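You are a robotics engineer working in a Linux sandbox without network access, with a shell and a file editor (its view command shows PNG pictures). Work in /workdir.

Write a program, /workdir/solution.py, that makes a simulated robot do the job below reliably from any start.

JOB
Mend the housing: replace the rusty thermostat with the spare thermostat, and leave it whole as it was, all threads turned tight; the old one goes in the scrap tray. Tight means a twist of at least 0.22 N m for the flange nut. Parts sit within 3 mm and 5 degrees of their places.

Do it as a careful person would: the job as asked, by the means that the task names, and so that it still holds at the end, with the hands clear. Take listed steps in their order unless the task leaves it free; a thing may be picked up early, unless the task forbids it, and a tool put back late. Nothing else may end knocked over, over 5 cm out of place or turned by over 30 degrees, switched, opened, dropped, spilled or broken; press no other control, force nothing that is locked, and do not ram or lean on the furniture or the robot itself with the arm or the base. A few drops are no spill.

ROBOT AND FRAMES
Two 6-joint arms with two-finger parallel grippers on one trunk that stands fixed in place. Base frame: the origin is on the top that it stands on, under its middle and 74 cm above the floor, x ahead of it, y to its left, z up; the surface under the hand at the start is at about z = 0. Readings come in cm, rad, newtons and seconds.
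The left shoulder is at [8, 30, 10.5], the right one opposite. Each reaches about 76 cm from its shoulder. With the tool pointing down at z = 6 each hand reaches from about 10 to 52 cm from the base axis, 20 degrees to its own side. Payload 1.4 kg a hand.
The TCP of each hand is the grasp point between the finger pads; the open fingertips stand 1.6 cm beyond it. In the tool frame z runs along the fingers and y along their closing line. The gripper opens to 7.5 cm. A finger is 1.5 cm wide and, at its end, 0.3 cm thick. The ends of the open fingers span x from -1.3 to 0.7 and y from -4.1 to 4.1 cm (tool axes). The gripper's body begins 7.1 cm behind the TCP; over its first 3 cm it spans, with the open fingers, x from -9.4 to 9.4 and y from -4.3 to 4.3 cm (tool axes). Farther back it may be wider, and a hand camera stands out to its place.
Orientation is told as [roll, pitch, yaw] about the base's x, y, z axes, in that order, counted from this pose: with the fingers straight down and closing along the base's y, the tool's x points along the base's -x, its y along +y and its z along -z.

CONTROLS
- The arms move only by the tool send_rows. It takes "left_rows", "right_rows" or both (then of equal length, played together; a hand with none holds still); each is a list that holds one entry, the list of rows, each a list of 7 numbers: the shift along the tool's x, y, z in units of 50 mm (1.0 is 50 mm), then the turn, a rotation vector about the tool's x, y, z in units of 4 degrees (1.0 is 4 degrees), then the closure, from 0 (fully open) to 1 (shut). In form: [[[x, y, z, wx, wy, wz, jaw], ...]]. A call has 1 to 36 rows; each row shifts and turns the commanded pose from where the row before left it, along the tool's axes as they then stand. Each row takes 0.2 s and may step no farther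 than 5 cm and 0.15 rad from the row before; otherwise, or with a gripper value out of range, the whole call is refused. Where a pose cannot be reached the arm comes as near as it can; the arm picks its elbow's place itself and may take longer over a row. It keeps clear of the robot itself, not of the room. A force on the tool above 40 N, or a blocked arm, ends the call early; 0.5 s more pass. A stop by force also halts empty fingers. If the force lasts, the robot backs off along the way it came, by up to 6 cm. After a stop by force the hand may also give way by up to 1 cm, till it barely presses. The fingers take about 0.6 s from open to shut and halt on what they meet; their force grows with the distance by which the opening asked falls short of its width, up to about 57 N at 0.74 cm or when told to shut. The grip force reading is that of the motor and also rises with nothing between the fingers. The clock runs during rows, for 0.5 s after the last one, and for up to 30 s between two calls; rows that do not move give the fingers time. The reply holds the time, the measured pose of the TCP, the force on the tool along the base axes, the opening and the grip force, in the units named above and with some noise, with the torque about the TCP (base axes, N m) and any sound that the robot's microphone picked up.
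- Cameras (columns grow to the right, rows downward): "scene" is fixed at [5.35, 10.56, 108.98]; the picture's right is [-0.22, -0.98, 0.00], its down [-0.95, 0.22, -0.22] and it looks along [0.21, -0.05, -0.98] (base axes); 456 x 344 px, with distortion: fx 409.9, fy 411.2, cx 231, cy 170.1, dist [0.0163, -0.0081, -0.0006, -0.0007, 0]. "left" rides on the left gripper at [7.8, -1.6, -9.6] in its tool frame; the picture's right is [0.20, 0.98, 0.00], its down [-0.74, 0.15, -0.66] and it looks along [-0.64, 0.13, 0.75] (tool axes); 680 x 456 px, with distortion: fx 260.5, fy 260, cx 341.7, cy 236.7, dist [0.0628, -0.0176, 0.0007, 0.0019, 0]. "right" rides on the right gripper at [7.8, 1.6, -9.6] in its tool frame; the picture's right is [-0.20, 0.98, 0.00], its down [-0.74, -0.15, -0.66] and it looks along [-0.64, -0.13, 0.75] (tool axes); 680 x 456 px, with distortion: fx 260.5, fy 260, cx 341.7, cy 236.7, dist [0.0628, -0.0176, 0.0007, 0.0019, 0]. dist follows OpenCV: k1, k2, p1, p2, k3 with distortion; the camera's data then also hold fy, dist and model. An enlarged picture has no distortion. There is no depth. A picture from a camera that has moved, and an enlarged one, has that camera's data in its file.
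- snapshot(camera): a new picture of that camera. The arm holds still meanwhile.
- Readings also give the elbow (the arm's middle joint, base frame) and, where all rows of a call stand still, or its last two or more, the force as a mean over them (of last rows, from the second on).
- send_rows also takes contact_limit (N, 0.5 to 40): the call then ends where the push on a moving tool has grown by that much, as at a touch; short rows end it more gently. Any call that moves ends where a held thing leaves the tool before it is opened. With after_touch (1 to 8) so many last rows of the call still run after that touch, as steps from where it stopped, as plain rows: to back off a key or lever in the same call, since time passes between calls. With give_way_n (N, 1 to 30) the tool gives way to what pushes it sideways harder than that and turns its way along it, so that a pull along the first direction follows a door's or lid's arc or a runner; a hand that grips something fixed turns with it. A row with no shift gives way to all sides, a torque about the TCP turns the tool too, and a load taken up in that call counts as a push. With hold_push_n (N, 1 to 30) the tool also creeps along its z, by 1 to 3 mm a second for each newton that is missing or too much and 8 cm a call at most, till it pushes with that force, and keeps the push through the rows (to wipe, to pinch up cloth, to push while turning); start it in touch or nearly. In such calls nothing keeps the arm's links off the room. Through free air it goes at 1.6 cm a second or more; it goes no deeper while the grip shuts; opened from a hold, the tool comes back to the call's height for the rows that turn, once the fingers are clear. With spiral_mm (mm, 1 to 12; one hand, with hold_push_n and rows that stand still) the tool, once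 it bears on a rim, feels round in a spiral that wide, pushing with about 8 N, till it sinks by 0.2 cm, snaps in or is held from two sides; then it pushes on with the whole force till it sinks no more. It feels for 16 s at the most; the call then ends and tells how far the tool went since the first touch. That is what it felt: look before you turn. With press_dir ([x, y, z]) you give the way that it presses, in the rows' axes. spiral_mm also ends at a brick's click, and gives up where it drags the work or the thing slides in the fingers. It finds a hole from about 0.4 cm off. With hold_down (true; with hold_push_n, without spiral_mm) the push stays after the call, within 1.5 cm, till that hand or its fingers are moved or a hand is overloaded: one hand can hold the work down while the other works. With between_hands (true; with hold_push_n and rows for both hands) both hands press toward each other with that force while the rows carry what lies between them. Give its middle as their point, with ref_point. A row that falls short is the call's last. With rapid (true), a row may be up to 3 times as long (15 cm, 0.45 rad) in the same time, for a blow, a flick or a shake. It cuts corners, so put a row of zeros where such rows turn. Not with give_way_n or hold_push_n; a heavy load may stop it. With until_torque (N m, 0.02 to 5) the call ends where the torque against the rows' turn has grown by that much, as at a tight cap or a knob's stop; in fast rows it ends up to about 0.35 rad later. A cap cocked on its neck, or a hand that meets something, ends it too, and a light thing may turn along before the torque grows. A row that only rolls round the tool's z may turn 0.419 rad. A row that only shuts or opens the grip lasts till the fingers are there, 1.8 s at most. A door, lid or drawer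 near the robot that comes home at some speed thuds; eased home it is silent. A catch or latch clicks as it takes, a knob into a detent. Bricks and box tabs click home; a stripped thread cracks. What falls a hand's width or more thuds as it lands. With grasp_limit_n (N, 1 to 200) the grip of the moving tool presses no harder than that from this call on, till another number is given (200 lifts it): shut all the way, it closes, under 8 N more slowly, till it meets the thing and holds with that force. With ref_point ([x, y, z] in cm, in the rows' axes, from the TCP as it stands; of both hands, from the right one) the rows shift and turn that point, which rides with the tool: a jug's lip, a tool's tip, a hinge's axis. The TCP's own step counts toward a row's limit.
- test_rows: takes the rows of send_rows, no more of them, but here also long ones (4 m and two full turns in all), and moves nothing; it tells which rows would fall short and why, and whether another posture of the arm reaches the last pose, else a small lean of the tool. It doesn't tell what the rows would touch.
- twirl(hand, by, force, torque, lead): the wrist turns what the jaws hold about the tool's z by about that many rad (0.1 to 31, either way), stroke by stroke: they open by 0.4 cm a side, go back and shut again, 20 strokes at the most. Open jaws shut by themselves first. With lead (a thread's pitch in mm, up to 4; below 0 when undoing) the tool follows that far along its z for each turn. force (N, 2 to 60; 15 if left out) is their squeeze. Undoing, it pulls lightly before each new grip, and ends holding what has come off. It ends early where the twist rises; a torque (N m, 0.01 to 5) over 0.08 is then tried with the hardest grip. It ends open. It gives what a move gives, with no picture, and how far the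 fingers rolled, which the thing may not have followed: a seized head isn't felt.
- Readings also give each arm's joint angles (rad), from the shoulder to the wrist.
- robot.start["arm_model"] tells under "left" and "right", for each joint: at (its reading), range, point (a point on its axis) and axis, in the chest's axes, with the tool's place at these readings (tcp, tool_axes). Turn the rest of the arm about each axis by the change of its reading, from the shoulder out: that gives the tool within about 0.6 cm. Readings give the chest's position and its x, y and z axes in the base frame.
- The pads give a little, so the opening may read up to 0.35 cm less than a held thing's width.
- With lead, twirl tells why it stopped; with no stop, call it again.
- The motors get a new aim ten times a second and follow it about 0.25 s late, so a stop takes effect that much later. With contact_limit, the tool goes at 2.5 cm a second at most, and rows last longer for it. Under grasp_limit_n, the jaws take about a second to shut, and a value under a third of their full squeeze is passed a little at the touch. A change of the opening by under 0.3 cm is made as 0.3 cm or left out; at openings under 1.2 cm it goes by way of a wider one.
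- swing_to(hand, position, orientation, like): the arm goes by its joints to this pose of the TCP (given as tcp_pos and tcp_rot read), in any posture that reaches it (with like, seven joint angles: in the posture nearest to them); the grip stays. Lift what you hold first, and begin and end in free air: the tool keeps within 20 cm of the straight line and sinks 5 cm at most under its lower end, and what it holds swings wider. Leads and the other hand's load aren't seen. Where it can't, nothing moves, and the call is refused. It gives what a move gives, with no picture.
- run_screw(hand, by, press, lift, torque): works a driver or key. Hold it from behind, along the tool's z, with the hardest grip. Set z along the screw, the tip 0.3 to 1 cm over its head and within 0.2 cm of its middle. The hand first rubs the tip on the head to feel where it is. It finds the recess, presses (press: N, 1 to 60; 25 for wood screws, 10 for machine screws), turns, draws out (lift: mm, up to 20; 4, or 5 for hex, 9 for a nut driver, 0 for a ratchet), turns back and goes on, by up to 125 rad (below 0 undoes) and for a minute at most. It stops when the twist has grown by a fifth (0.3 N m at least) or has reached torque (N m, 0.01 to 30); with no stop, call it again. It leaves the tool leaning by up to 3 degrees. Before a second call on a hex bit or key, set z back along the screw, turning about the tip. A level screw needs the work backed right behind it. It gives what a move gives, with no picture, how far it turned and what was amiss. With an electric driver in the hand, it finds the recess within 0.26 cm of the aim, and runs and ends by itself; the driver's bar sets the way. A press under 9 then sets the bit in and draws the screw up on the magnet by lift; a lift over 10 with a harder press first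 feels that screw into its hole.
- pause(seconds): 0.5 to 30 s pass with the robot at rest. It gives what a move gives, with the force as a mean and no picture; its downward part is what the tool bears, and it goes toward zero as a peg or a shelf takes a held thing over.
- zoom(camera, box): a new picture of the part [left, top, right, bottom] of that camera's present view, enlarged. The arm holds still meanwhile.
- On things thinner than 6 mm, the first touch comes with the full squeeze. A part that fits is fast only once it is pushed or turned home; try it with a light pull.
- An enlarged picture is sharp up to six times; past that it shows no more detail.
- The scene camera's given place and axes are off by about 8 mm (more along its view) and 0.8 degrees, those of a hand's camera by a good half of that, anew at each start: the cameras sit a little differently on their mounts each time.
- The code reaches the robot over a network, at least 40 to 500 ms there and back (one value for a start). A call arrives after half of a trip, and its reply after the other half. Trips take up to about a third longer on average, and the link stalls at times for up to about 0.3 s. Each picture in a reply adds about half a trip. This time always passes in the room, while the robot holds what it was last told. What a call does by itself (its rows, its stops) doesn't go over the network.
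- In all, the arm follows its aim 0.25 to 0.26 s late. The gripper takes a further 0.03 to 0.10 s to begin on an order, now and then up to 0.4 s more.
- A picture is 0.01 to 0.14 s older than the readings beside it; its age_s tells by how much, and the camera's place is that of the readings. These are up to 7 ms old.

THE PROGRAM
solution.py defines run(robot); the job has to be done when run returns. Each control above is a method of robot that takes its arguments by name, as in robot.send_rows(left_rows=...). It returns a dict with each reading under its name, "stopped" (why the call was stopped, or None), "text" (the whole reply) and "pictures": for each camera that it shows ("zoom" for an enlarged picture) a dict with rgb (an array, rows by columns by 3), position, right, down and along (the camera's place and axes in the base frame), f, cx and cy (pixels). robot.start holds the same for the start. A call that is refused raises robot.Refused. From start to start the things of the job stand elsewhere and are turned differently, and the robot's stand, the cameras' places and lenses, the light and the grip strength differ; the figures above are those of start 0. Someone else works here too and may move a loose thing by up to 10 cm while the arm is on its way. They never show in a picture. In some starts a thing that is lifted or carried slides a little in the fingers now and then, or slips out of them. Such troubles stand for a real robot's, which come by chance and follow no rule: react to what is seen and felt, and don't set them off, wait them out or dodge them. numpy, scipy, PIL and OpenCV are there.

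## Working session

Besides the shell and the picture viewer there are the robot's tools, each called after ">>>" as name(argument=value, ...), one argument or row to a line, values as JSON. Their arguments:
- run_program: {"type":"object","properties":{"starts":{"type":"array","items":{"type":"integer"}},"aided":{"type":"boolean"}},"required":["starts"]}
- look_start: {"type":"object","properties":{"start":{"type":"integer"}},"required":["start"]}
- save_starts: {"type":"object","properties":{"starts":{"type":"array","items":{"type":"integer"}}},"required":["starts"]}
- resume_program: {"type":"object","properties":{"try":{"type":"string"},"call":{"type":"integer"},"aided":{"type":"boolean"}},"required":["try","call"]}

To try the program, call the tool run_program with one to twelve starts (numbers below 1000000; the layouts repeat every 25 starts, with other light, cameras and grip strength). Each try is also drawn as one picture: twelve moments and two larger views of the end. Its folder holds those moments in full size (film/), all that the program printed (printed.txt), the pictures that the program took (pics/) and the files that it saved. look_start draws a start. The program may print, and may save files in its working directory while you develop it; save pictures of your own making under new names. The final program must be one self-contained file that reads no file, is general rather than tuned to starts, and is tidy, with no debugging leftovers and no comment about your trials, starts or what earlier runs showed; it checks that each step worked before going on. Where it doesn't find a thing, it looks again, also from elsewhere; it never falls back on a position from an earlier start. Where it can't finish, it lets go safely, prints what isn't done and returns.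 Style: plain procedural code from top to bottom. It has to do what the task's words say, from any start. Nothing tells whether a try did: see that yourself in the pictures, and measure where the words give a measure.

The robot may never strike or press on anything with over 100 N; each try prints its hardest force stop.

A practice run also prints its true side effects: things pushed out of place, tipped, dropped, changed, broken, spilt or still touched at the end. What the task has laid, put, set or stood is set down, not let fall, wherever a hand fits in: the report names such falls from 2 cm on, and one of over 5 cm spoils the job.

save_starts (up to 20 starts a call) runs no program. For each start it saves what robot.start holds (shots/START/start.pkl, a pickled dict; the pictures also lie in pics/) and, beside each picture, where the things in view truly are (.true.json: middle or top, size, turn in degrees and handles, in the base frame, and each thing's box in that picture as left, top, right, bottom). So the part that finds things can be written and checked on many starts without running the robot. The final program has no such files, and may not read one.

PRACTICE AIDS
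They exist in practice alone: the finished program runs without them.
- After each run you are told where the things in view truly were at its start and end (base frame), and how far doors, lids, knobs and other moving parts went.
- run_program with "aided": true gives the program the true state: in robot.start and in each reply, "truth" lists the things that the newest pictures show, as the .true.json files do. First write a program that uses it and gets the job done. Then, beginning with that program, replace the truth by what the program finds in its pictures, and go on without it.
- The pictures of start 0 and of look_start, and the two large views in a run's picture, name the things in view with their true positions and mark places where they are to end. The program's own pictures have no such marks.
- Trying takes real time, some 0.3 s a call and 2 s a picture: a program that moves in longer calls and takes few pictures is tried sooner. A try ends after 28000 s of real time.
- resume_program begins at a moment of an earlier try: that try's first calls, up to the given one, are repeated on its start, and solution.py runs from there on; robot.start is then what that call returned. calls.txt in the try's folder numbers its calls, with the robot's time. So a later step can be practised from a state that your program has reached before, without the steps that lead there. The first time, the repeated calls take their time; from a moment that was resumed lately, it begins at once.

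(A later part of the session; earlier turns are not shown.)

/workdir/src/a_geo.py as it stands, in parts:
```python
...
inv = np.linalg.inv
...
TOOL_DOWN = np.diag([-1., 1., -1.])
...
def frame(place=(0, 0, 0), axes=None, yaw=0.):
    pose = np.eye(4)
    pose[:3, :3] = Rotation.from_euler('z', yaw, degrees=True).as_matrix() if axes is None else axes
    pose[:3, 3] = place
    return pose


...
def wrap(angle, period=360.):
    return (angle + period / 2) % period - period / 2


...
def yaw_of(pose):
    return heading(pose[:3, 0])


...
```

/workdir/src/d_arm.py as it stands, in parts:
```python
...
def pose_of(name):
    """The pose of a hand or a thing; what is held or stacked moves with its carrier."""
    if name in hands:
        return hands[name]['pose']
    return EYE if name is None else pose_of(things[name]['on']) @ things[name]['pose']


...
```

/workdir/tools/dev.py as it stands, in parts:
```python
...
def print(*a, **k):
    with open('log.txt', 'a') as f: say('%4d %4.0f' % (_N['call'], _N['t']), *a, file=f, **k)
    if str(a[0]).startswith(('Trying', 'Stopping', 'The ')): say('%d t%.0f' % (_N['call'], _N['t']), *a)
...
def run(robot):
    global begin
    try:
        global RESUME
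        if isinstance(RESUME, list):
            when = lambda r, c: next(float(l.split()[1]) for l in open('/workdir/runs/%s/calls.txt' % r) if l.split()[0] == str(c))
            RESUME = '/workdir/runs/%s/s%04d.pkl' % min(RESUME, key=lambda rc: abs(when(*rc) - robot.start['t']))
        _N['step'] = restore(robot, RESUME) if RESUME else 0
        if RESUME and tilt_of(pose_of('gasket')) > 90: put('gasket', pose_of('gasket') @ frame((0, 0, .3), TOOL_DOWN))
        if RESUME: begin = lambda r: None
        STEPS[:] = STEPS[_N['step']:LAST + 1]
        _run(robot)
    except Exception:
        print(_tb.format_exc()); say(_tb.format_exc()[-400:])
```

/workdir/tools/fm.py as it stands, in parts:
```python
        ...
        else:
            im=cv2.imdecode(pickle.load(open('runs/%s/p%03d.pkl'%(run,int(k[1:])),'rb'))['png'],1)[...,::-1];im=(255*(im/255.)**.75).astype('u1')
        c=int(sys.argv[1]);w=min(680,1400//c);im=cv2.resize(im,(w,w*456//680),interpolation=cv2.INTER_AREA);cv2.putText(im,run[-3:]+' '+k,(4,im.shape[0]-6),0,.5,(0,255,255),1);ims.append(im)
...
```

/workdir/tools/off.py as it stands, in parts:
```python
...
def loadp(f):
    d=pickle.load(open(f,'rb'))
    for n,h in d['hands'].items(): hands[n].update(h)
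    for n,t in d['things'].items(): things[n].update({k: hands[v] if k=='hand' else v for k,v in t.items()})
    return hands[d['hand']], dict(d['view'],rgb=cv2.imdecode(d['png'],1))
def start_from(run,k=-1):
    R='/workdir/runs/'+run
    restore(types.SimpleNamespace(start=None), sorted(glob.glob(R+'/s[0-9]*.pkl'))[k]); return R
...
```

>>> run_program(
  starts=[149,150,151,152,153,154,155,156,157,158,159,160],
)

```text
start 149: the program ran to its end; ended at 1775 s after 1157 calls; force stops 0; side effects: none; picture: runs/038_start149/film.png
truly, at the start (base frame, cm): spare thermostat middle [20.8, -12.2, 2.5], turned 144.0 degrees; green gasket middle [34.0, -21.0, 6.8], turned -90.0 degrees; outlet elbow middle [35.1, -21.0, 10.9], turned -90.0 degrees; flange nut middle [34.0, -16.7, 8.2], turned -90.0 degrees; flange nut middle [34.0, -25.3, 8.2], turned -90.0 degrees; scrap top [25.3, 16.2, 0.4], turned -85.0 degrees; gasket rest middle [26.0, -41.0, 0.6], turned -90.0 degrees; scrap tray middle [25.3, 16.2, 1.1], turned -85.0 degrees; spanner rest middle [40.4, 6.1, 0.6], turned -96.0 degrees; bench spanner middle [40.4, 6.1, 1.4], turned -96.0 degrees; leaflet middle [62.9, -14.8, 13.3], turned -100.0 degrees; thermostat holder middle [29.0, -3.0, 1.7], turned -90.0 degrees
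truly, at the end (base frame, cm): green gasket middle [34.0, -21.0, 6.8], turned -90.0 degrees; outlet elbow middle [35.0, -21.0, 10.9], turned -90.0 degrees; flange nut middle [34.0, -16.7, 8.2], turned -21.0 degrees; flange nut middle [34.0, -25.3, 8.2], turned -69.0 degrees; rusty thermostat middle [25.1, 16.5, 2.9], turned -126.0 degrees; scrap top [25.3, 16.2, 0.4], turned -85.0 degrees; gasket rest middle [26.0, -41.0, 0.6], turned -90.0 degrees; scrap tray middle [25.3, 16.2, 1.1], turned -85.0 degrees; thermostat holder middle [29.0, -3.0, 1.7], turned -90.0 degrees; spanner rest middle [40.4, 6.1, 0.6], turned -96.0 degrees; bench spanner middle [40.4, 6.1, 1.4], turned -96.0 degrees; leaflet middle [62.9, -14.8, 13.3], turned -100.0 degrees
Trying again: the place for the elbow is taken
Trying again: the place for the elbow is taken
Trying again: the gasket isn't where it was
Trying again: the tray isn't where it was
The thermostat is replaced and both nuts are tight.

start 150: the program ran to its end; ended at 2092 s after 1313 calls; force stops 0; side effects: none; picture: runs/038_start150/film.png
truly, at the start (base frame, cm): spare thermostat middle [15.3, -3.8, 2.5], turned 83.0 degrees; green gasket middle [34.0, -11.0, 6.8], turned -90.0 degrees; outlet elbow middle [35.1, -11.0, 10.9], turned -90.0 degrees; flange nut middle [34.0, -6.7, 8.2], turned -90.0 degrees; flange nut middle [34.0, -15.3, 8.2], turned -90.0 degrees; scrap top [26.8, 20.5, 0.4], turned -83.0 degrees; gasket rest middle [26.0, -31.0, 0.6], turned -90.0 degrees; scrap tray middle [26.8, 20.5, 1.1], turned -83.0 degrees; bench spanner middle [41.5, 13.3, 1.4], turned -112.0 degrees; spanner rest middle [41.5, 13.3, 0.6], turned -112.0 degrees; leaflet middle [62.8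, -19.5, 13.3], turned -100.0 degrees; thermostat holder middle [29.0, 7.0, 1.7], turned -90.0 degrees
truly, at the end (base frame, cm): green gasket middle [34.0, -11.1, 6.8], turned -90.0 degrees; outlet elbow middle [35.0, -11.0, 10.9], turned -90.0 degrees; flange nut middle [34.0, -6.7, 8.2], turned -82.0 degrees; flange nut middle [34.0, -15.3, 8.2], turned -62.0 degrees; rusty thermostat middle [26.8, 20.1, 2.9], turned -84.0 degrees; scrap top [26.8, 20.5, 0.4], turned -83.0 degrees; gasket rest middle [26.0, -31.0, 0.6], turned -90.0 degrees; scrap tray middle [26.8, 20.5, 1.1], turned -83.0 degrees; bench spanner middle [41.5, 13.3, 1.4], turned -112.0 degrees; spanner rest middle [41.5, 13.3, 0.6], turned -112.0 degrees; thermostat holder middle [29.0, 7.0, 1.7], turned -90.0 degrees; leaflet middle [62.8, -19.5, 13.3], turned -100.0 degrees
Trying again: the spare thermostat doesn't go into its place
The thermostat is replaced and both nuts are tight.

start 151: the program ran to its end; ended at 2088 s after 1146 calls; force stops 0; side effects: none; picture: runs/038_start151/film.png
truly, at the start (base frame, cm): spare thermostat middle [21.2, -9.1, 2.5], turned -1.0 degrees; green gasket middle [34.0, -11.0, 6.8], turned -90.0 degrees; outlet elbow middle [35.1, -11.0, 10.9], turned -90.0 degrees; flange nut middle [34.0, -6.7, 8.2], turned -90.0 degrees; flange nut middle [34.0, -15.3, 8.2], turned -90.0 degrees; scrap top [26.3, 20.5, 0.4], turned -112.0 degrees; gasket rest middle [26.0, -31.0, 0.6], turned -90.0 degrees; scrap tray middle [26.3, 20.5, 1.1], turned -112.0 degrees; bench spanner middle [43.7, 11.4, 1.4], turned -112.0 degrees; spanner rest middle [43.7, 11.4, 0.6], turned -112.0 degrees; thermostat holder middle [29.0,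 7.0, 1.7], turned -90.0 degrees; leaflet middle [66.6, -16.8, 13.3], turned -98.0 degrees
truly, at the end (base frame, cm): green gasket middle [34.0, -11.0, 6.8], turned -91.0 degrees; outlet elbow middle [35.0, -11.0, 10.9], turned -90.0 degrees; flange nut middle [34.0, -6.7, 8.2], turned -20.0 degrees; flange nut middle [34.0, -15.3, 8.2], turned -54.0 degrees; rusty thermostat middle [26.3, 20.2, 2.9], turned -113.0 degrees; scrap top [26.3, 20.5, 0.4], turned -112.0 degrees; gasket rest middle [26.0, -31.0, 0.6], turned -90.0 degrees; scrap tray middle [26.3, 20.5, 1.1], turned -112.0 degrees; thermostat holder middle [29.0, 7.0, 1.7], turned -90.0 degrees; bench spanner middle [43.7, 11.4, 1.4], turned -112.0 degrees; spanner rest middle [43.7, 11.4, 0.6], turned -112.0 degrees; leaflet middle [66.6, -16.8, 13.3], turned -98.0 degrees
Trying again: the left hand was stopped: stopped in row 5 (left hand): the held thing left the tool; the commanded pose is now the measured one
The thermostat is replaced and both nuts are tight.

start 152: the program ran to its end; ended at 1940 s after 1233 calls; force stops 0; side effects: none; picture: runs/038_start152/film.png
truly, at the start (base frame, cm): spare thermostat middle [31.8, -0.8, 2.5], turned -5.0 degrees; green gasket middle [34.0, -11.0, 6.8], turned -90.0 degrees; outlet elbow middle [35.1, -11.0, 10.9], turned -90.0 degrees; flange nut middle [34.0, -6.7, 8.2], turned -90.0 degrees; flange nut middle [34.0, -15.3, 8.2], turned -90.0 degrees; scrap tray middle [27.9, 21.6, 1.1], turned -123.0 degrees; gasket rest middle [26.0, -31.0, 0.6], turned -90.0 degrees; spanner rest middle [40.9, 14.2, 0.6], turned -78.0 degrees; bench spanner middle [40.9, 14.2, 1.4], turned -78.0 degrees; leaflet middle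 [62.0, -18.9, 13.3], turned -79.0 degrees; thermostat holder middle [29.0, 7.0, 1.7], turned -90.0 degrees
truly, at the end (base frame, cm): green gasket middle [34.0, -11.1, 6.8], turned -90.0 degrees; outlet elbow middle [35.0, -11.0, 10.9], turned -90.0 degrees; flange nut middle [34.0, -6.7, 8.2], turned 37.0 degrees; flange nut middle [34.0, -15.3, 8.2], turned -54.0 degrees; gasket rest middle [26.0, -31.0, 0.6], turned -90.0 degrees; scrap tray middle [27.9, 21.6, 1.1], turned -123.0 degrees; spanner rest middle [40.9, 14.2, 0.6], turned -78.0 degrees; bench spanner middle [40.9, 14.2, 1.4], turned -78.0 degrees; thermostat holder middle [29.0, 7.0, 1.7], turned -90.0 degrees; leaflet middle [62.0, -18.9, 13.3], turned -79.0 degrees
Trying again: the right hand was stopped: stopped in row 13 (right hand): the held thing left the tool; the commanded pose is now the measured one
The thermostat is replaced and both nuts are tight.

start 153: the program ran to its end; ended at 2040 s after 1157 calls; force stops 0; side effects: none; picture: runs/038_start153/film.png
truly, at the start (base frame, cm): spare thermostat middle [14.8, -3.4, 2.5], turned 93.0 degrees; green gasket middle [34.0, -16.0, 6.8], turned -90.0 degrees; outlet elbow middle [35.1, -16.0, 10.9], turned -90.0 degrees; flange nut middle [34.0, -20.3, 8.2], turned -90.0 degrees; scrap top [27.6, 22.2, 0.4], turned -72.0 degrees; scrap tray middle [27.6, 22.2, 1.1], turned -72.0 degrees; gasket rest middle [26.0, -36.0, 0.6], turned -90.0 degrees; bench spanner middle [49.9, -5.1, 1.4], turned -74.0 degrees; spanner rest middle [49.9, -5.1, 0.6], turned -74.0 degrees; thermostat holder middle [29.0, 2.0, 1.7], turned -90.0 degrees; leaflet middle [68.6, -8.9, 13.3], turned -87.0 degrees
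truly, at the end (base frame, cm): green gasket middle [34.0, -16.0, 6.8], turned -90.0 degrees; outlet elbow middle [35.1, -16.0, 10.9], turned -91.0 degrees; flange nut middle [34.0, -11.7, 8.2], turned 37.0 degrees; flange nut middle [34.0, -20.3, 8.2], turned -59.0 degrees; rusty thermostat middle [27.6, 22.3, 2.9], turned -12.0 degrees; scrap top [27.6, 22.2, 0.4], turned -72.0 degrees; gasket rest middle [26.0, -36.0, 0.6], turned -90.0 degrees; scrap tray middle [27.6, 22.2, 1.1], turned -72.0 degrees; thermostat holder middle [29.0, 2.0, 1.7], turned -90.0 degrees; bench spanner middle [49.9, -5.1, 1.4], turned -74.0 degrees; spanner rest middle [49.9, -5.1, 0.6], turned -74.0 degrees
The thermostat is replaced and both nuts are tight.

start 154: the program ran to its end; ended at 2058 s after 1494 calls; force stops 0; side effects: none; picture: runs/038_start154/film.png
truly, at the start (base frame, cm): spare thermostat middle [23.5, -13.2, 2.5], turned -68.0 degrees; green gasket middle [34.0, -16.0, 6.8], turned -90.0 degrees; outlet elbow middle [35.1, -16.0, 10.9], turned -90.0 degrees; flange nut middle [34.0, -11.7, 8.2], turned -90.0 degrees; flange nut middle [34.0, -20.3, 8.2], turned -90.0 degrees; scrap top [29.7, 17.6, 0.4], turned -75.0 degrees; scrap tray middle [29.7, 17.6, 1.1], turned -75.0 degrees; gasket rest middle [26.0, -36.0, 0.6], turned -90.0 degrees; spanner rest middle [41.6, 13.0, 0.6], turned -84.0 degrees; bench spanner middle [41.6, 13.0, 1.4], turned -84.0 degrees; leaflet middle [64.8, -26.0, 13.3], turned -75.0 degrees; thermostat holder middle [29.0, 2.0, 1.7], turned -90.0 degrees
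truly, at the end (base frame, cm): green gasket middle [33.9, -16.0, 6.8], turned -90.0 degrees; outlet elbow middle [35.0, -16.0, 10.9], turned -90.0 degrees; flange nut middle [34.0, -11.7, 8.2], turned 39.0 degrees; flange nut middle [34.0, -20.3, 8.2], turned -63.0 degrees; rusty thermostat middle [29.6, 17.5, 2.9], turned -35.0 degrees; scrap top [29.7, 17.6, 0.4], turned -75.0 degrees; gasket rest middle [26.0, -36.0, 0.6], turned -90.0 degrees; scrap tray middle [29.7, 17.6, 1.1], turned -75.0 degrees; spanner rest middle [41.6, 13.0, 0.6], turned -84.0 degrees; bench spanner middle [41.6, 13.0, 1.4], turned -84.0 degrees; leaflet middle [64.8, -26.0, 13.3], turned -75.0 degrees; thermostat holder middle [29.0, 2.0, 1.7], turned -90.0 degrees
Trying again: the spare thermostat doesn't go into its place
Trying again: the left nut has slid in the fingers
The thermostat is replaced and both nuts are tight.

start 155: the program ran to its end; ended at 2180 s after 1215 calls; force stops 0; side effects: none; picture: runs/038_start155/film.png
truly, at the start (base frame, cm): spare thermostat middle [18.9, -8.2, 2.5], turned 164.0 degrees; green gasket middle [34.0, -11.0, 6.8], turned -90.0 degrees; outlet elbow middle [35.1, -11.0, 10.9], turned -90.0 degrees; flange nut middle [34.0, -6.7, 8.2], turned -90.0 degrees; flange nut middle [34.0, -15.3, 8.2], turned -90.0 degrees; scrap top [27.3, 21.3, 0.4], turned -89.0 degrees; gasket rest middle [26.0, -31.0, 0.6], turned -90.0 degrees; scrap tray middle [27.3, 21.3, 1.1], turned -89.0 degrees; spanner rest middle [41.8, 9.4, 0.6], turned -62.0 degrees; bench spanner middle [41.8, 9.4, 1.4], turned -62.0 degrees; thermostat holder middle [29.0, 7.0, 1.7], turned -90.0 degrees; leaflet middle [64.1, -6.0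, 13.3], turned -102.0 degrees
truly, at the end (base frame, cm): green gasket middle [33.9, -11.0, 6.8], turned -90.0 degrees; outlet elbow middle [35.1, -10.9, 10.9], turned -90.0 degrees; flange nut middle [34.0, -6.7, 8.2], turned -21.0 degrees; flange nut middle [34.0, -15.3, 8.2], turned -53.0 degrees; rusty thermostat middle [28.3, 20.8, 2.9], turned -30.0 degrees; scrap top [27.3, 21.3, 0.4], turned -89.0 degrees; gasket rest middle [26.0, -31.0, 0.6], turned -90.0 degrees; scrap tray middle [27.3, 21.3, 1.1], turned -89.0 degrees; thermostat holder middle [29.0, 7.0, 1.7], turned -90.0 degrees; spanner rest middle [41.8, 9.4, 0.6], turned -62.0 degrees; bench spanner middle [41.8, 9.4, 1.4], turned -62.0 degrees
The thermostat is replaced and both nuts are tight.

start 156: the program ran to its end; ended at 1813 s after 1135 calls; force stops 0; side effects: none; picture: runs/038_start156/film.png
truly, at the start (base frame, cm): spare thermostat middle [19.7, -11.9, 2.5], turned -60.0 degrees; green gasket middle [34.0, -11.0, 6.8], turned -90.0 degrees; outlet elbow middle [35.1, -11.0, 10.9], turned -90.0 degrees; flange nut middle [34.0, -6.7, 8.2], turned -90.0 degrees; scrap top [29.9, 27.0, 0.4], turned -119.0 degrees; scrap tray middle [29.9, 27.0, 1.1], turned -119.0 degrees; gasket rest middle [26.0, -31.0, 0.6], turned -90.0 degrees; spanner rest middle [42.7, 8.6, 0.6], turned -93.0 degrees; bench spanner middle [42.7, 8.6, 1.4], turned -93.0 degrees; leaflet middle [61.1, -16.3, 13.3], turned -78.0 degrees; thermostat holder middle [29.0, 7.0, 1.7], turned -90.0 degrees
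truly, at the end (base frame, cm): green gasket middle [34.0, -11.0, 6.8], turned -90.0 degrees; outlet elbow middle [35.0, -11.0, 10.9], turned -90.0 degrees; flange nut middle [34.0, -6.7, 8.2], turned 38.0 degrees; rusty thermostat middle [30.5, 26.8, 2.9], turned -20.0 degrees; scrap top [29.9, 27.0, 0.4], turned -119.0 degrees; gasket rest middle [26.0, -31.0, 0.6], turned -90.0 degrees; scrap tray middle [29.9, 27.0, 1.1], turned -119.0 degrees; spanner rest middle [42.7, 8.6, 0.6], turned -93.0 degrees; bench spanner middle [42.7, 8.6, 1.4], turned -93.0 degrees; leaflet middle [61.1, -16.3, 13.3], turned -78.0 degrees
The thermostat is replaced and both nuts are tight.

start 157: the program ran to its end; ended at 1660 s after 1073 calls; force stops 0; side effects: none; picture: runs/038_start157/film.png
truly, at the start (base frame, cm): spare thermostat middle [14.6, 2.5, 2.5], turned -112.0 degrees; green gasket middle [29.0, -11.0, 6.8], turned -90.0 degrees; outlet elbow middle [30.1, -11.0, 10.9], turned -90.0 degrees; flange nut middle [29.0, -6.7, 8.2], turned -90.0 degrees; flange nut middle [29.0, -15.3, 8.2], turned -90.0 degrees; scrap top [25.4, 23.4, 0.4], turned -96.0 degrees; bench spanner middle [36.9, 16.6, 1.4], turned -99.0 degrees; spanner rest middle [36.9, 16.6, 0.6], turned -99.0 degrees; scrap tray middle [25.4, 23.4, 1.1], turned -96.0 degrees; gasket rest middle [21.0, -31.0, 0.6], turned -90.0 degrees; leaflet middle [54.9, -9.1, 13.3], turned -94.0 degrees; thermostat holder middle [24.0, 7.0, 1.7], turned -90.0 degrees
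truly, at the end (base frame, cm): green gasket middle [29.0, -11.1, 6.8], turned -90.0 degrees; outlet elbow middle [30.1, -11.0, 10.9], turned -91.0 degrees; flange nut middle [29.0, -6.7, 8.2], turned 38.0 degrees; flange nut middle [29.0, -15.3, 8.2], turned -51.0 degrees; rusty thermostat middle [25.2, 23.5, 2.9], turned -58.0 degrees; scrap top [25.4, 23.4, 0.4], turned -96.0 degrees; gasket rest middle [21.0, -31.0, 0.6], turned -90.0 degrees; scrap tray middle [25.4, 23.4, 1.1], turned -96.0 degrees; bench spanner middle [36.9, 16.6, 1.4], turned -99.0 degrees; spanner rest middle [36.9, 16.6, 0.6], turned -99.0 degrees; thermostat holder middle [24.0, 7.0, 1.7], turned -90.0 degrees; leaflet middle [54.9, -9.1, 13.3], turned -94.0 degrees
The thermostat is replaced and both nuts are tight.

start 158: the program ran to its end; ended at 1870 s after 1213 calls; force stops 0; side effects: none; picture: runs/038_start158/film.png
truly, at the start (base frame, cm): spare thermostat middle [20.8, -4.8, 2.5], turned -92.0 degrees; green gasket middle [34.0, -11.0, 6.8], turned -90.0 degrees; outlet elbow middle [35.1, -11.0, 10.9], turned -90.0 degrees; flange nut middle [34.0, -6.7, 8.2], turned -90.0 degrees; flange nut middle [34.0, -15.3, 8.2], turned -90.0 degrees; scrap top [28.0, 23.5, 0.4], turned -100.0 degrees; scrap tray middle [28.0, 23.5, 1.1], turned -100.0 degrees; bench spanner middle [39.5, 14.8, 1.4], turned -99.0 degrees; spanner rest middle [39.5, 14.8, 0.6], turned -99.0 degrees; thermostat holder middle [29.0, 7.0, 1.7], turned -90.0 degrees; leaflet middle [61.6, -12.8, 13.3], turned -108.0 degrees
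truly, at the end (base frame, cm): green gasket middle [33.9, -11.0, 6.8], turned -90.0 degrees; outlet elbow middle [35.1, -11.0, 10.9], turned -91.0 degrees; flange nut middle [34.0, -6.7, 8.2], turned 39.0 degrees; flange nut middle [34.0, -15.3, 8.2], turned -54.0 degrees; rusty thermostat middle [28.4, 23.5, 2.9], turned 81.0 degrees; scrap top [28.0, 23.5, 0.4], turned -100.0 degrees; gasket rest middle [26.0, -31.0, 0.6], turned -90.0 degrees; scrap tray middle [28.0, 23.5, 1.1], turned -100.0 degrees; bench spanner middle [39.5, 14.8, 1.4], turned -99.0 degrees; spanner rest middle [39.5, 14.8, 0.6], turned -99.0 degrees; thermostat holder middle [29.0, 7.0, 1.7], turned -90.0 degrees; leaflet middle [61.6, -12.8, 13.3], turned -108.0 degrees
Trying again: the left hand was stopped: stopped in row 6 (left hand): the held thing left the tool; the commanded pose is now the measured one
Trying again: the elbow isn't where it was
The thermostat is replaced and both nuts are tight.

start 159: the program ran to its end; ended at 1830 s after 1146 calls; force stops 0; side effects: none; picture: runs/038_start159/film.png
truly, at the start (base frame, cm): spare thermostat middle [38.0, -3.6, 2.5], turned 50.0 degrees; green gasket middle [34.0, -21.0, 6.8], turned -90.0 degrees; outlet elbow middle [35.1, -21.0, 10.9], turned -90.0 degrees; flange nut middle [34.0, -25.3, 8.2], turned -90.0 degrees; scrap top [27.8, 16.6, 0.4], turned -119.0 degrees; scrap tray middle [27.8, 16.6, 1.1], turned -119.0 degrees; gasket rest middle [26.0, -41.0, 0.6], turned -90.0 degrees; leaflet middle [62.3, -30.2, 13.3], turned -106.0 degrees; spanner rest middle [47.9, 3.9, 0.6], turned -69.0 degrees; bench spanner middle [47.9, 3.9, 1.4], turned -69.0 degrees; thermostat holder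 middle [29.0, -3.0, 1.7], turned -90.0 degrees
truly, at the end (base frame, cm): green gasket middle [34.0, -21.1, 6.8], turned -90.0 degrees; outlet elbow middle [35.1, -21.0, 10.9], turned -91.0 degrees; flange nut middle [34.0, -16.7, 8.2], turned 39.0 degrees; flange nut middle [34.0, -25.3, 8.2], turned -73.0 degrees; gasket rest middle [26.0, -41.0, 0.6], turned -90.0 degrees; scrap tray middle [27.8, 16.6, 1.1], turned -119.0 degrees; leaflet middle [62.3, -30.2, 13.3], turned -106.0 degrees; thermostat holder middle [29.0, -3.0, 1.7], turned -90.0 degrees; spanner rest middle [47.9, 3.9, 0.6], turned -69.0 degrees; bench spanner middle [47.9, 3.9, 1.4], turned -69.0 degrees
The thermostat is replaced and both nuts are tight.

start 160: the program ran to its end; ended at 2240 s after 1126 calls; force stops 0; side effects: none; picture: runs/038_start160/film.png
truly, at the start (base frame, cm): spare thermostat middle [35.4, -9.7, 2.5], turned -110.0 degrees; green gasket middle [34.0, -21.0, 6.8], turned -90.0 degrees; outlet elbow middle [35.1, -21.0, 10.9], turned -90.0 degrees; flange nut middle [34.0, -16.7, 8.2], turned -90.0 degrees; flange nut middle [34.0, -25.3, 8.2], turned -90.0 degrees; scrap top [14.7, 7.0, 0.4], turned -57.0 degrees; leaflet middle [55.0, -29.1, 13.3], turned -86.0 degrees; gasket rest middle [26.0, -41.0, 0.6], turned -90.0 degrees; spanner rest middle [44.4, 5.3, 0.6], turned -82.0 degrees; bench spanner middle [44.4, 5.3, 1.4], turned -82.0 degrees; thermostat holder middle [29.0, -3.0, 1.7], turned -90.0 degrees; scrap tray middle [14.7, 7.0, 1.1], turned -57.0 degrees
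truly, at the end (base frame, cm): green gasket middle [34.0, -21.0, 6.8], turned -90.0 degrees; outlet elbow middle [35.1, -21.1, 10.9], turned -91.0 degrees; flange nut middle [34.0, -16.7, 8.2], turned 38.0 degrees; flange nut middle [34.0, -25.3, 8.2], turned -73.0 degrees; rusty thermostat middle [14.7, 7.0, 2.9], turned -116.0 degrees; scrap top [14.7, 7.0, 0.4], turned -57.0 degrees; gasket rest middle [26.0, -41.0, 0.6], turned -90.0 degrees; leaflet middle [55.0, -29.1, 13.3], turned -86.0 degrees; scrap tray middle [14.7, 7.0, 1.1], turned -57.0 degrees; thermostat holder middle [29.0, -3.0, 1.7], turned -90.0 degrees; spanner rest middle [44.4, 5.3, 0.6], turned -82.0 degrees; bench spanner middle [44.4, 5.3, 1.4], turned -82.0 degrees
The thermostat is replaced and both nuts are tight.
```

```bash
cd /workdir && python3 - <<'E'
import cv2,numpy as np
ims=[]
for s in (152,156,159):
    im=cv2.imread('runs/038_start%d/film.png'%s); print(im.shape); ims.append(im)
h=ims[0].shape[0]
out=[im[int(h*.6):] for im in ims]
out=np.vstack(out); out=cv2.resize(out,(1300,int(1300*out.shape[0]/out.shape[1])),interpolation=cv2.INTER_AREA); cv2.imwrite('v/b.png',out); print(out.shape)
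E
```

```text
(1000, 1280, 3)
(1000, 1280, 3)
(1000, 1280, 3)
(1218, 1300, 3)
```

View /workdir/v/b.png

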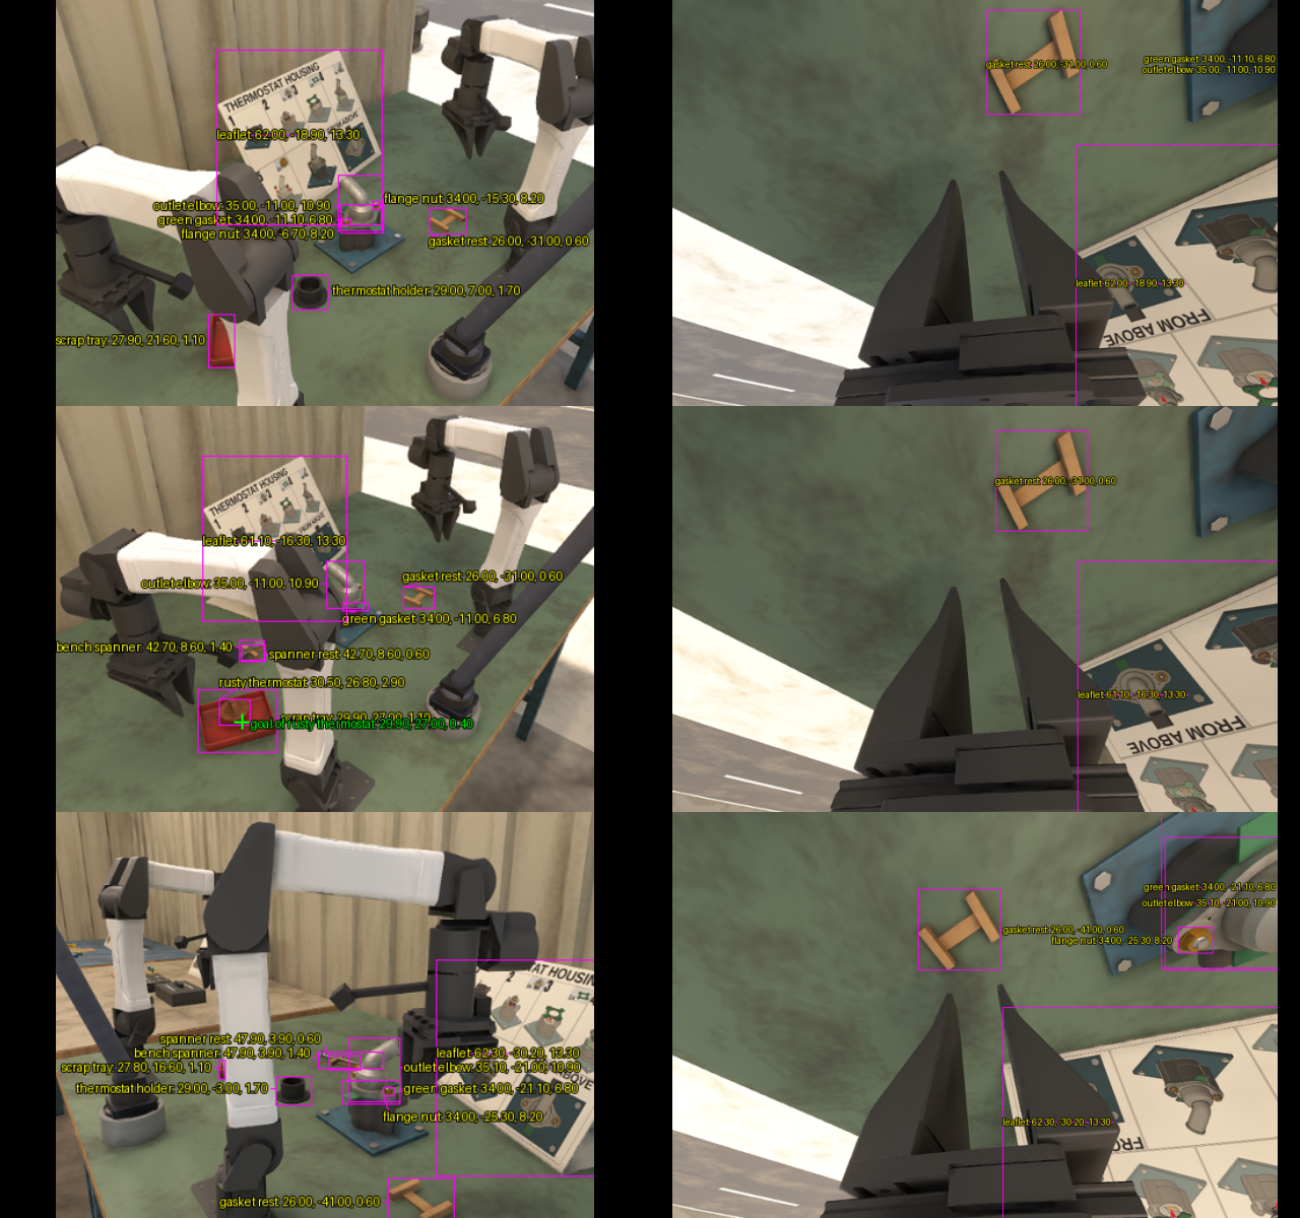

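```bash
cd /workdir && cat > tools/verify.py <<'E'
import sys,glob,json,cv2,numpy as np,os
rows=[]
for run in sys.argv[1:]:
    fs=sorted(glob.glob('runs/%s/pics/*_zoom.png'%run),key=lambda f:int(os.path.basename(f).split('_')[0]))
    red,green,brass=[],[],[]
    for f in fs:
        im=cv2.resize(cv2.imread(f),(170,114)).astype('f4')+4; b,g,r=im[...,0],im[...,1],im[...,2]
        red.append(((r/g>1.9)&(b/g>.7)).mean()); c=np.s_[25:90,40:130]
        green.append(((g/r>1.35)&(g/b>1.2))[c].mean()); brass.append(((r/b>1.9)&(g/b>1.5))[c].mean())
    t=max(i for i,v in enumerate(red) if v>.12 )
    k=next((i for i in range(t+6,len(fs)) if green[i]>.12),len(fs)-1)
    s=max([i for i in range(t+1,k) if brass[i]>.02] or [k-1])
    n=[i for i in range(len(fs)) if brass[i]>.05]
    ims=[]
    for i in (t,s,n[-2],n[-1]):
        im=cv2.resize((255*(cv2.imread(fs[i])/255.)**.8).astype('u1'),(172,115),interpolation=cv2.INTER_AREA)
        cv2.putText(im,run[-3:]+' '+os.path.basename(fs[i])[:4],(2,12),0,.4,(0,255,255),1); ims.append(im)
    rows.append(np.hstack(ims))
if len(rows)%2: rows.append(rows[0]*0)
cv2.imwrite('v/b.png',np.vstack([np.hstack(rows[i:i+2]) for i in range(0,len(rows),2)]))
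E
python3 tools/verify.py $(cd runs; ls -d 038_*)
```

```text
(no output)
```

View /workdir/v/b.png

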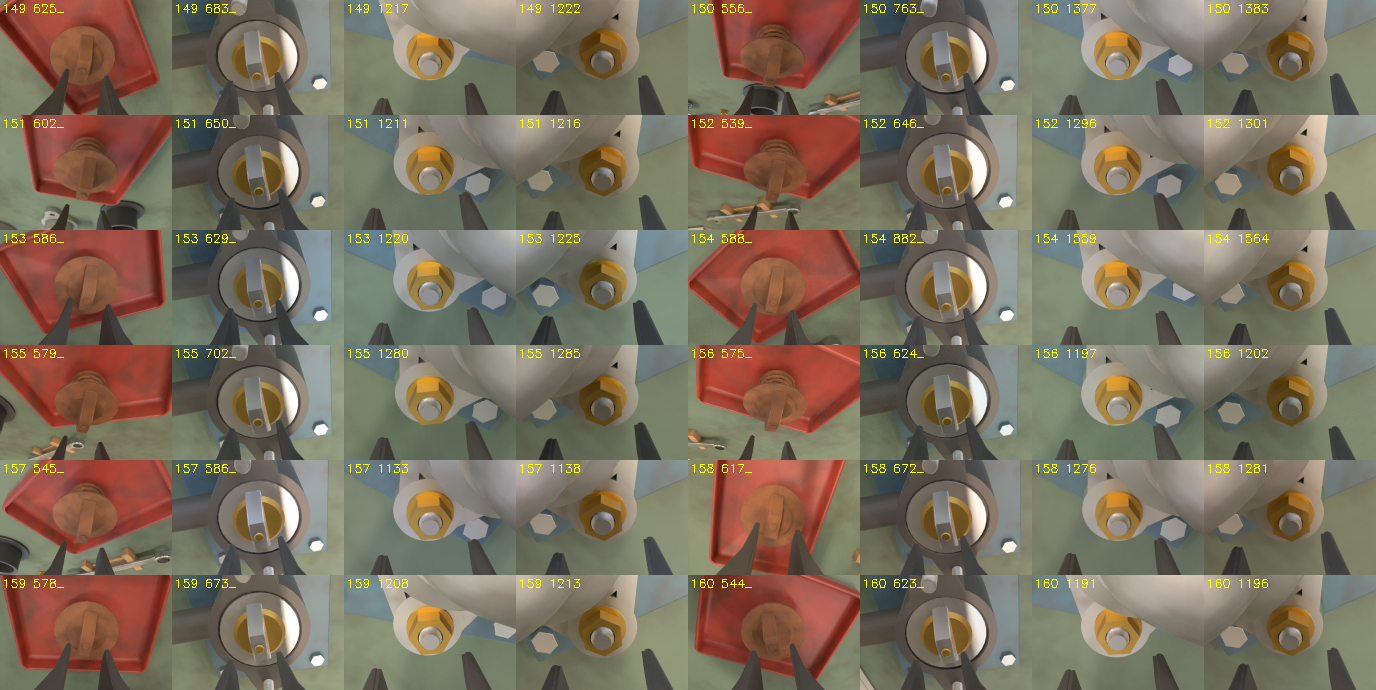

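```bash
cd /workdir && for r in runs/034_* runs/025_*; do echo -n "${r: -3}:"; awk '/CHECK STEP/{if(n)printf " %d",n; n=0} /line_up/{n++} END{if(n)printf " %d",n; printf ";  "}' $r/log.txt; done; echo; awk '/STEP bring \(.spare/{on=1} /STEP bring \(.gasket/{on=0} on' runs/034_start148/log.txt | sed -n '/CHECK insert/,$p' | grep -v "CHECK" | cut -c1-165 | head -64
```

```text
137: 1 1 1 1 1;  138: 1 1 1 1 1;  139: 1 1 1 1 1;  140: 1 1 1 2 1;  141: 1 1 1 1 1;  142:;  143: 1 1 1 1 1;  144: 1 1 1 1 1;  145: 2 1 1 2 1;  146: 2 1 1 2 1;  147: 1 1 1 1 1;  148: 5 1 1 1 1;  125: 2 1 1 1 1;  126: 1 1 1 1 1;  127: 1 1 1 1 1;  128: 2 1 1 1 1;  129: 2 1 1 1 1;  130: 1 1 1 1 1;  131: 5 1 1 3 1;  132: 1 1 1 1 1;  133: 2 1 1 2 1;  134: 1 1 1 1 1;  135: 1 1 1 1 2;  136: 2 1 1;  
 519  931 travel r [-0.11  0.13 12.52] yaw 90.8 tilt 0.1 F [-1.6  0.3  1.5] T [-0.06  0.1  -0.04] w 0.93
 520  931   loc right True f139 m0.76 [-0.06  0.04 -0.05] [ 0.2 -0.1 -0. ]
 521  931   meas spare thermostat True f140 m0.74 [ 0.   -0.03  0.02] [-0.2 -0.2  0.4] -> [-0.15  0.15  7.33] yaw 90.6 tilt 0.0
 528  940 move r [-0.02 -0.06 12.06] yaw 90.2 tilt 0.3 F [-1.  -0.1 -1.6] T [ 0.02 -0.05  0.02] w 0.93
 529  940   loc right True f141 m0.75 [-0.05 -0.12 -0.03] [-0.1 -0.1 -0.3]
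 530  940   meas spare thermostat True f142 m0.73 [-0.01  0.01  0.  ] [0.  0.1 0. ] -> [-0.05 -0.23  6.9 ] yaw 89.7 tilt 0.0
 531  943 move r [ 0.01  0.04 12.02] yaw 90.3 tilt 0.1 F [-1.2 -0.8 -2.2] T [-0.01  0.01 -0.03] w 0.93
 532  943   loc right True f143 m0.77 [-0.06 -0.12  0.  ] [-0.2 -0.1 -0.2]
 533  943   meas spare thermostat True f144 m0.73 [0.   0.01 0.  ] [ 0. -0.  0.] -> [-0.04 -0.12  6.89] yaw 90.0 tilt 0.0
 534  946 move r [ 0.02 -0.01 12.02] yaw 90.3 tilt 0.3 F [-1.4 -2.3 -2. ] T [ 0.03 -0.01  0.01] w 0.93
 535  946   loc right True f145 m0.75 [-0.05 -0.05 -0.02] [ 0.1 -0.1 -0.2]
 536  946   meas spare thermostat True f146 m0.74 [-0. -0. -0.] [-0.   0.1 -0. ] -> [-0.02 -0.1   6.86] yaw 89.9 tilt 0.0
 537  948 move r [ 0.03  0.01 12.03] yaw 90.3 tilt 0.2 F [-0.3  0.3 -1.1] T [-0.02 -0.02  0.03] w 0.93
 537  948 line_up r [ 0.03  0.01 12.03] yaw 90.3 tilt 0.2 F [-0.3  0.3 -1.1] T [-0.02 -0.02  0.03] w 0.93
 539  951   loc right True f147 m0.75 [-0.15 -0.11 -0.  ] [-0.1 -0.  -0.1]
 540  951   meas spare thermostat True f148 m0.74 [-0.01  0.01 -0.01] [0.  0.1 0.1] -> [-0.18 -0.2   5.6 ] yaw 90.0 tilt 0.0
 542  956   loc right True f149 m0.77 [-0.18 -0.04  0.02] [-0.  -0.1 -0. ]
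 543  956   meas spare thermostat True f150 m0.77 [ 0.    0.02 -0.  ] [ 0.1  0.  -0.1] -> [-0.23 -0.05  3.8 ] yaw 89.9 tilt 0.2
 544  961 move r [-0.33 -0.07 12.1 ] yaw 90.2 tilt 0.2 F [ 0.7  1.  -2.8] T [0.02 0.   0.01] w 0.93
 545  961   loc right True f151 m0.76 [-0.13  0.04 -0.05] [ 0.1 -0.1 -0.1]
 546  961   meas spare thermostat True f152 m0.73 [-0.01 -0.03  0.02] [-0.3  0.1  0. ] -> [-0.46 -0.08  6.91] yaw 90.0 tilt 0.0
 553  970 move r [-0.04 -0.03 11.96] yaw 90.2 tilt 0.2 F [-2.9 -2.9 -2.7] T [ 0.03 -0.02  0.  ] w 0.93
 554  970   loc right True f153 m0.74 [-0.1  -0.03  0.02] [-0.  -0.1 -0.2]
 555  970   meas spare thermostat True f154 m0.72 [0. 0. 0.] [ 0.1 -0.   0. ] -> [-0.13 -0.11  6.83] yaw 89.9 tilt 0.0
 556  972 move r [ 0.    0.06 12.04] yaw 90.2 tilt 0.3 F [-0.8 -0.9 -2.5] T [0.02 0.03 0.02] w 0.93
 557  972   loc right True f155 m0.76 [-0.06 -0.06 -0.01] [ 0.   0.  -0.2]
 558  972   meas spare thermostat True f156 m0.73 [0. 0. 0.] [-0.  -0.   0.1] -> [-0.04 -0.03  6.88] yaw 90.0 tilt 0.0
 558  972 line_up r [-0.06 -0.01 12.03] yaw 90.1 tilt 0.7 F [-0.8 -0.9 -2.5] T [0.02 0.03 0.02] w 0.93
 560  976   loc right True f157 m0.75 [-0.12 -0.11  0.  ] [-0.2  0.1 -0.1]
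 561  976   meas spare thermostat True f158 m0.74 [ 0.    0.   -0.01] [-0.   0.  -0.1] -> [-0.11 -0.1   5.5 ] yaw 89.8 tilt 0.0
 563  982   loc right True f159 m0.77 [-0.1  -0.1   0.03] [-0.1 -0.  -0.2]
 564  982   meas spare thermostat True f160 m0.76 [ 0.    0.02 -0.01] [ 0.1 -0.   0.1] -> [-0.18 -0.16  3.82] yaw 90.0 tilt 0.0
 565  986 move r [-0.28 -0.22 12.  ] yaw 89.9 tilt 0.5 F [ 0.1  0.  -2.1] T [0.07 0.04 0.03] w 0.93
 566  986   loc right True f161 m0.75 [-0.03 -0.02 -0.04] [ 0.  -0.2 -0.1]
 567  986   meas spare thermostat True f162 m0.74 [-0.01 -0.03  0.01] [-0.2  0.1 -0.1] -> [-0.26 -0.26  6.81] yaw 89.7 tilt 0.0
 572  993 move r [-0.03 -0.02 12.05] yaw 90.0 tilt 0.3 F [ 0.1 -0.3 -0.2] T [ 0.03 -0.05  0.01] w 0.93
 573  993   loc right True f163 m0.75 [-0.12 -0.03  0.02] [-0.  -0.1 -0. ]
 574  993   meas spare thermostat True f164 m0.74 [ 0.03  0.02 -0.01] [ 0.  -0.1 -0.1] -> [-0.1  -0.08  6.92] yaw 89.9 tilt 0.0
 577  998 move r [ 0.01  0.03 12.  ] yaw 89.9 tilt 0.2 F [-0.3 -0.8 -1.8] T [-0.03 -0.01  0.01] w 0.93
 578  998   loc right True f165 m0.75 [-0.17 -0.04 -0.01] [-0.1  0.   0. ]
 579  998   meas spare thermostat True f166 m0.73 [-0.    0.01 -0.01] [0.1 0.  0. ] -> [-0.15 -0.05  6.85] yaw 89.8 tilt 0.0
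 580 1001 move r [-0.04 -0.   12.02] yaw 90.1 tilt 0.2 F [-1.7 -2.  -2.1] T [0.04 0.01 0.  ] w 0.93
 581 1001   loc right True f167 m0.74 [-0.1  -0.01 -0.02] [ 0.1 -0.1 -0.2]
 582 1001   meas spare thermostat True f168 m0.71 [-0.   -0.01  0.01] [-0.   0.  -0.1] -> [-0.14 -0.05  6.86] yaw 89.8 tilt 0.0
 585 1006 move r [-0.01  0.09 12.06] yaw 90.1 tilt 0.3 F [0.1 0.4 0.4] T [-0.02  0.04  0.01] w 0.93
 585 1006 line_up r [-0.01  0.09 12.06] yaw 90.1 tilt 0.3 F [0.1 0.4 0.4] T [-0.02  0.04  0.01] w 0.93
 587 1008   loc right True f169 m0.75 [-0.12 -0.09  0.02] [-0.1 -0.  -0.2]
 588 1008   meas spare thermostat True f170 m0.75 [ 0.    0.01 -0.02] [ 0.  0. -0.] -> [-0.18 -0.13  5.55] yaw 89.8 tilt 0.0
 590 1014   loc right True f171 m0.76 [-0.14 -0.05  0.02] [-0.  -0.  -0.1]
 591 1014   meas spare thermostat True f172 m0.78 [ 0.    0.01 -0.  ] [0.  0.  0.1] -> [-0.22 -0.01  3.79] yaw 90.0 tilt 0.6
 592 1018 move r [-0.25  0.01 12.11] yaw 90.1 tilt 0.3 F [-1.1 -0.2 -2.5] T [ 0.06 -0.02  0.01] w 0.93
 593 1018   loc right True f173 m0.75 [-0.    0.02 -0.04] [ 0.  -0.2 -0.2]
 594 1018   meas spare thermostat True f174 m0.72 [-0.   -0.02  0.01] [-0.2  0.  -0. ] -> [-0.22 -0.02  6.92] yaw 89.9 tilt 0.8
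 597 1023 move r [-0.06  0.01 12.05] yaw 90.0 tilt 0.4 F [-4.2 -4.6 -4.2] T [ 0.   -0.02  0.03] w 0.93
 598 1023   loc right True f175 m0.75 [-0.09 -0.06  0.  ] [ 0.  -0.  -0.2]
 599 1023   meas spare thermostat True f176 m0.74 [0.   0.   0.01] [ 0.  -0.1  0. ] -> [-0.11 -0.09  6.91] yaw 89.7 tilt 0.9
 600 1026 move r [-0.06  0.03 12.06] yaw 90.1 tilt 0.4 F [-0.4 -1.2 -1. ] T [ 0.01 -0.01 -0.01] w 0.93
 601 1026   loc right True f177 m0.75 [-0.08 -0.1  -0.01] [-0.1 -0.1 -0.3]
 602 1026   meas spare thermostat True f178 m0.73 [ 0.  0. -0.] [-0. -0.  0.] -> [-0.11 -0.11  6.91] yaw 89.7 tilt 0.9
 608 1034 move r [-0.04  0.   12.05] yaw 89.9 tilt 0.4 F [4.9 5.  1.4] T [0.01 0.07 0.08] w 0.93
 609 1034   loc right True f179 m0.76 [-0.11 -0.11 -0.03] [-0.1  0.1 -0.1]
 610 1034   meas spare thermostat True f180 m0.71 [ 0.   -0.01  0.01] [-0.  -0.  -0.1] -> [-0.13 -0.16  6.89] yaw 89.6 tilt 1.1
 617 1043 move r [-0.06 -0.11 12.  ] yaw 90.3 tilt 0.3 F [-0.3 -1.  -1.4] T [ 0.06  0.03 -0.01] w 0.93
 617 1043 line_up r [-0.06 -0.11 12.  ] yaw 90.3 tilt 0.3 F [-0.3 -1.  -1.4] T [ 0.06  0.03 -0.01] w 0.93
```

```bash
cd /tmp/w; cat > off1.py <<'E'
exec(open('/workdir/tools/off.py').read())
import re
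for run in ('034_start148','025_start131','034_start145','034_start137','034_start146'):
    R=start_from(run,1); L=open(R+'/log.txt').read().split('\n')
    zooms=[int(l.split()[0]) for l in open(R+'/calls.txt') if 'zoom' in l]
    D={'l':[],'r':[]}
    for a,b in zip(L,L[1:]):
        m=re.match(r'\s*(\d+)\s+\d+ (move|travel) ([lr]) \[(.*?)\] yaw (\S+)',a); n=re.match(r'\s*(\d+)\s+\d+\s+loc \w+ True \S+ \S+ \[(.*?)\]',b)
        if m and n and int(n[1])==int(m[1])+1 and int(n[1]) in zooms:
            hand,view=loadp(R+'/p%03d.pkl'%(zooms.index(int(n[1]))+1))
            p=inv(pose_of('housing'))@hand['pose']; d=p[:3,3]-np.array(m[4].split(),float)
            tot=np.array(n[2].split(),float)
            D[m[3]].append(np.r_[p[:3,:3].T@d, wrap(yaw_of(p@frame(axes=TOOL_DOWN))-float(m[5])), hand['pose'][:3,:3].T@tot])
    for h,v in D.items(): v=np.array(v); print(run,h,len(v),'reading step',np.median(v[:,:4],0),'sd',v[:,:4].std(0),'loc',np.median(v[:,4:],0))
E
python3 off1.py
```

```text
Traceback (most recent call last):
  File "/tmp/w/off1.py", line 1, in <module>
    exec(open('/workdir/tools/off.py').read())
    ~~~~^^^^^^^^^^^^^^^^^^^^^^^^^^^^^^^^^^^^^^
  File "<string>", line 2, in <module>
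NameError: name 'say' is not defined
```

```bash
cd /workdir && cmp solution.py keep/v038.py && echo same && cat src/*.py | cmp - solution.py && echo src_same; wc -l solution.py src/*.py; ls; grep -n "open(\|pickle\|truth\|imwrite\|np.load\|np.save" solution.py
```

```text
same
src_same
  1970 solution.py
   124 src/a_geo.py
    87 src/b_models.py
   193 src/c_fit.py
   420 src/d_arm.py
   105 src/e_see.py
   228 src/f_spot.py
   466 src/g_carry.py
   220 src/h_nut.py
   127 src/y_main.py
  3940 total
__pycache__
keep
mk.sh
old
pics
runs
shots
solution.py
src
start0
t1.py
t10.py
t11.py
t12.py
t13.py
t14.py
t15.py
t16.py
t2.py
t3.py
t4.py
t4b.py
t5.py
t6.py
t7.py
t8.py
t9.py
tools
v
x1.py
x2.py
x3.py
x4.py
x5.py
x6.py
x7.py
xdrop.py
```

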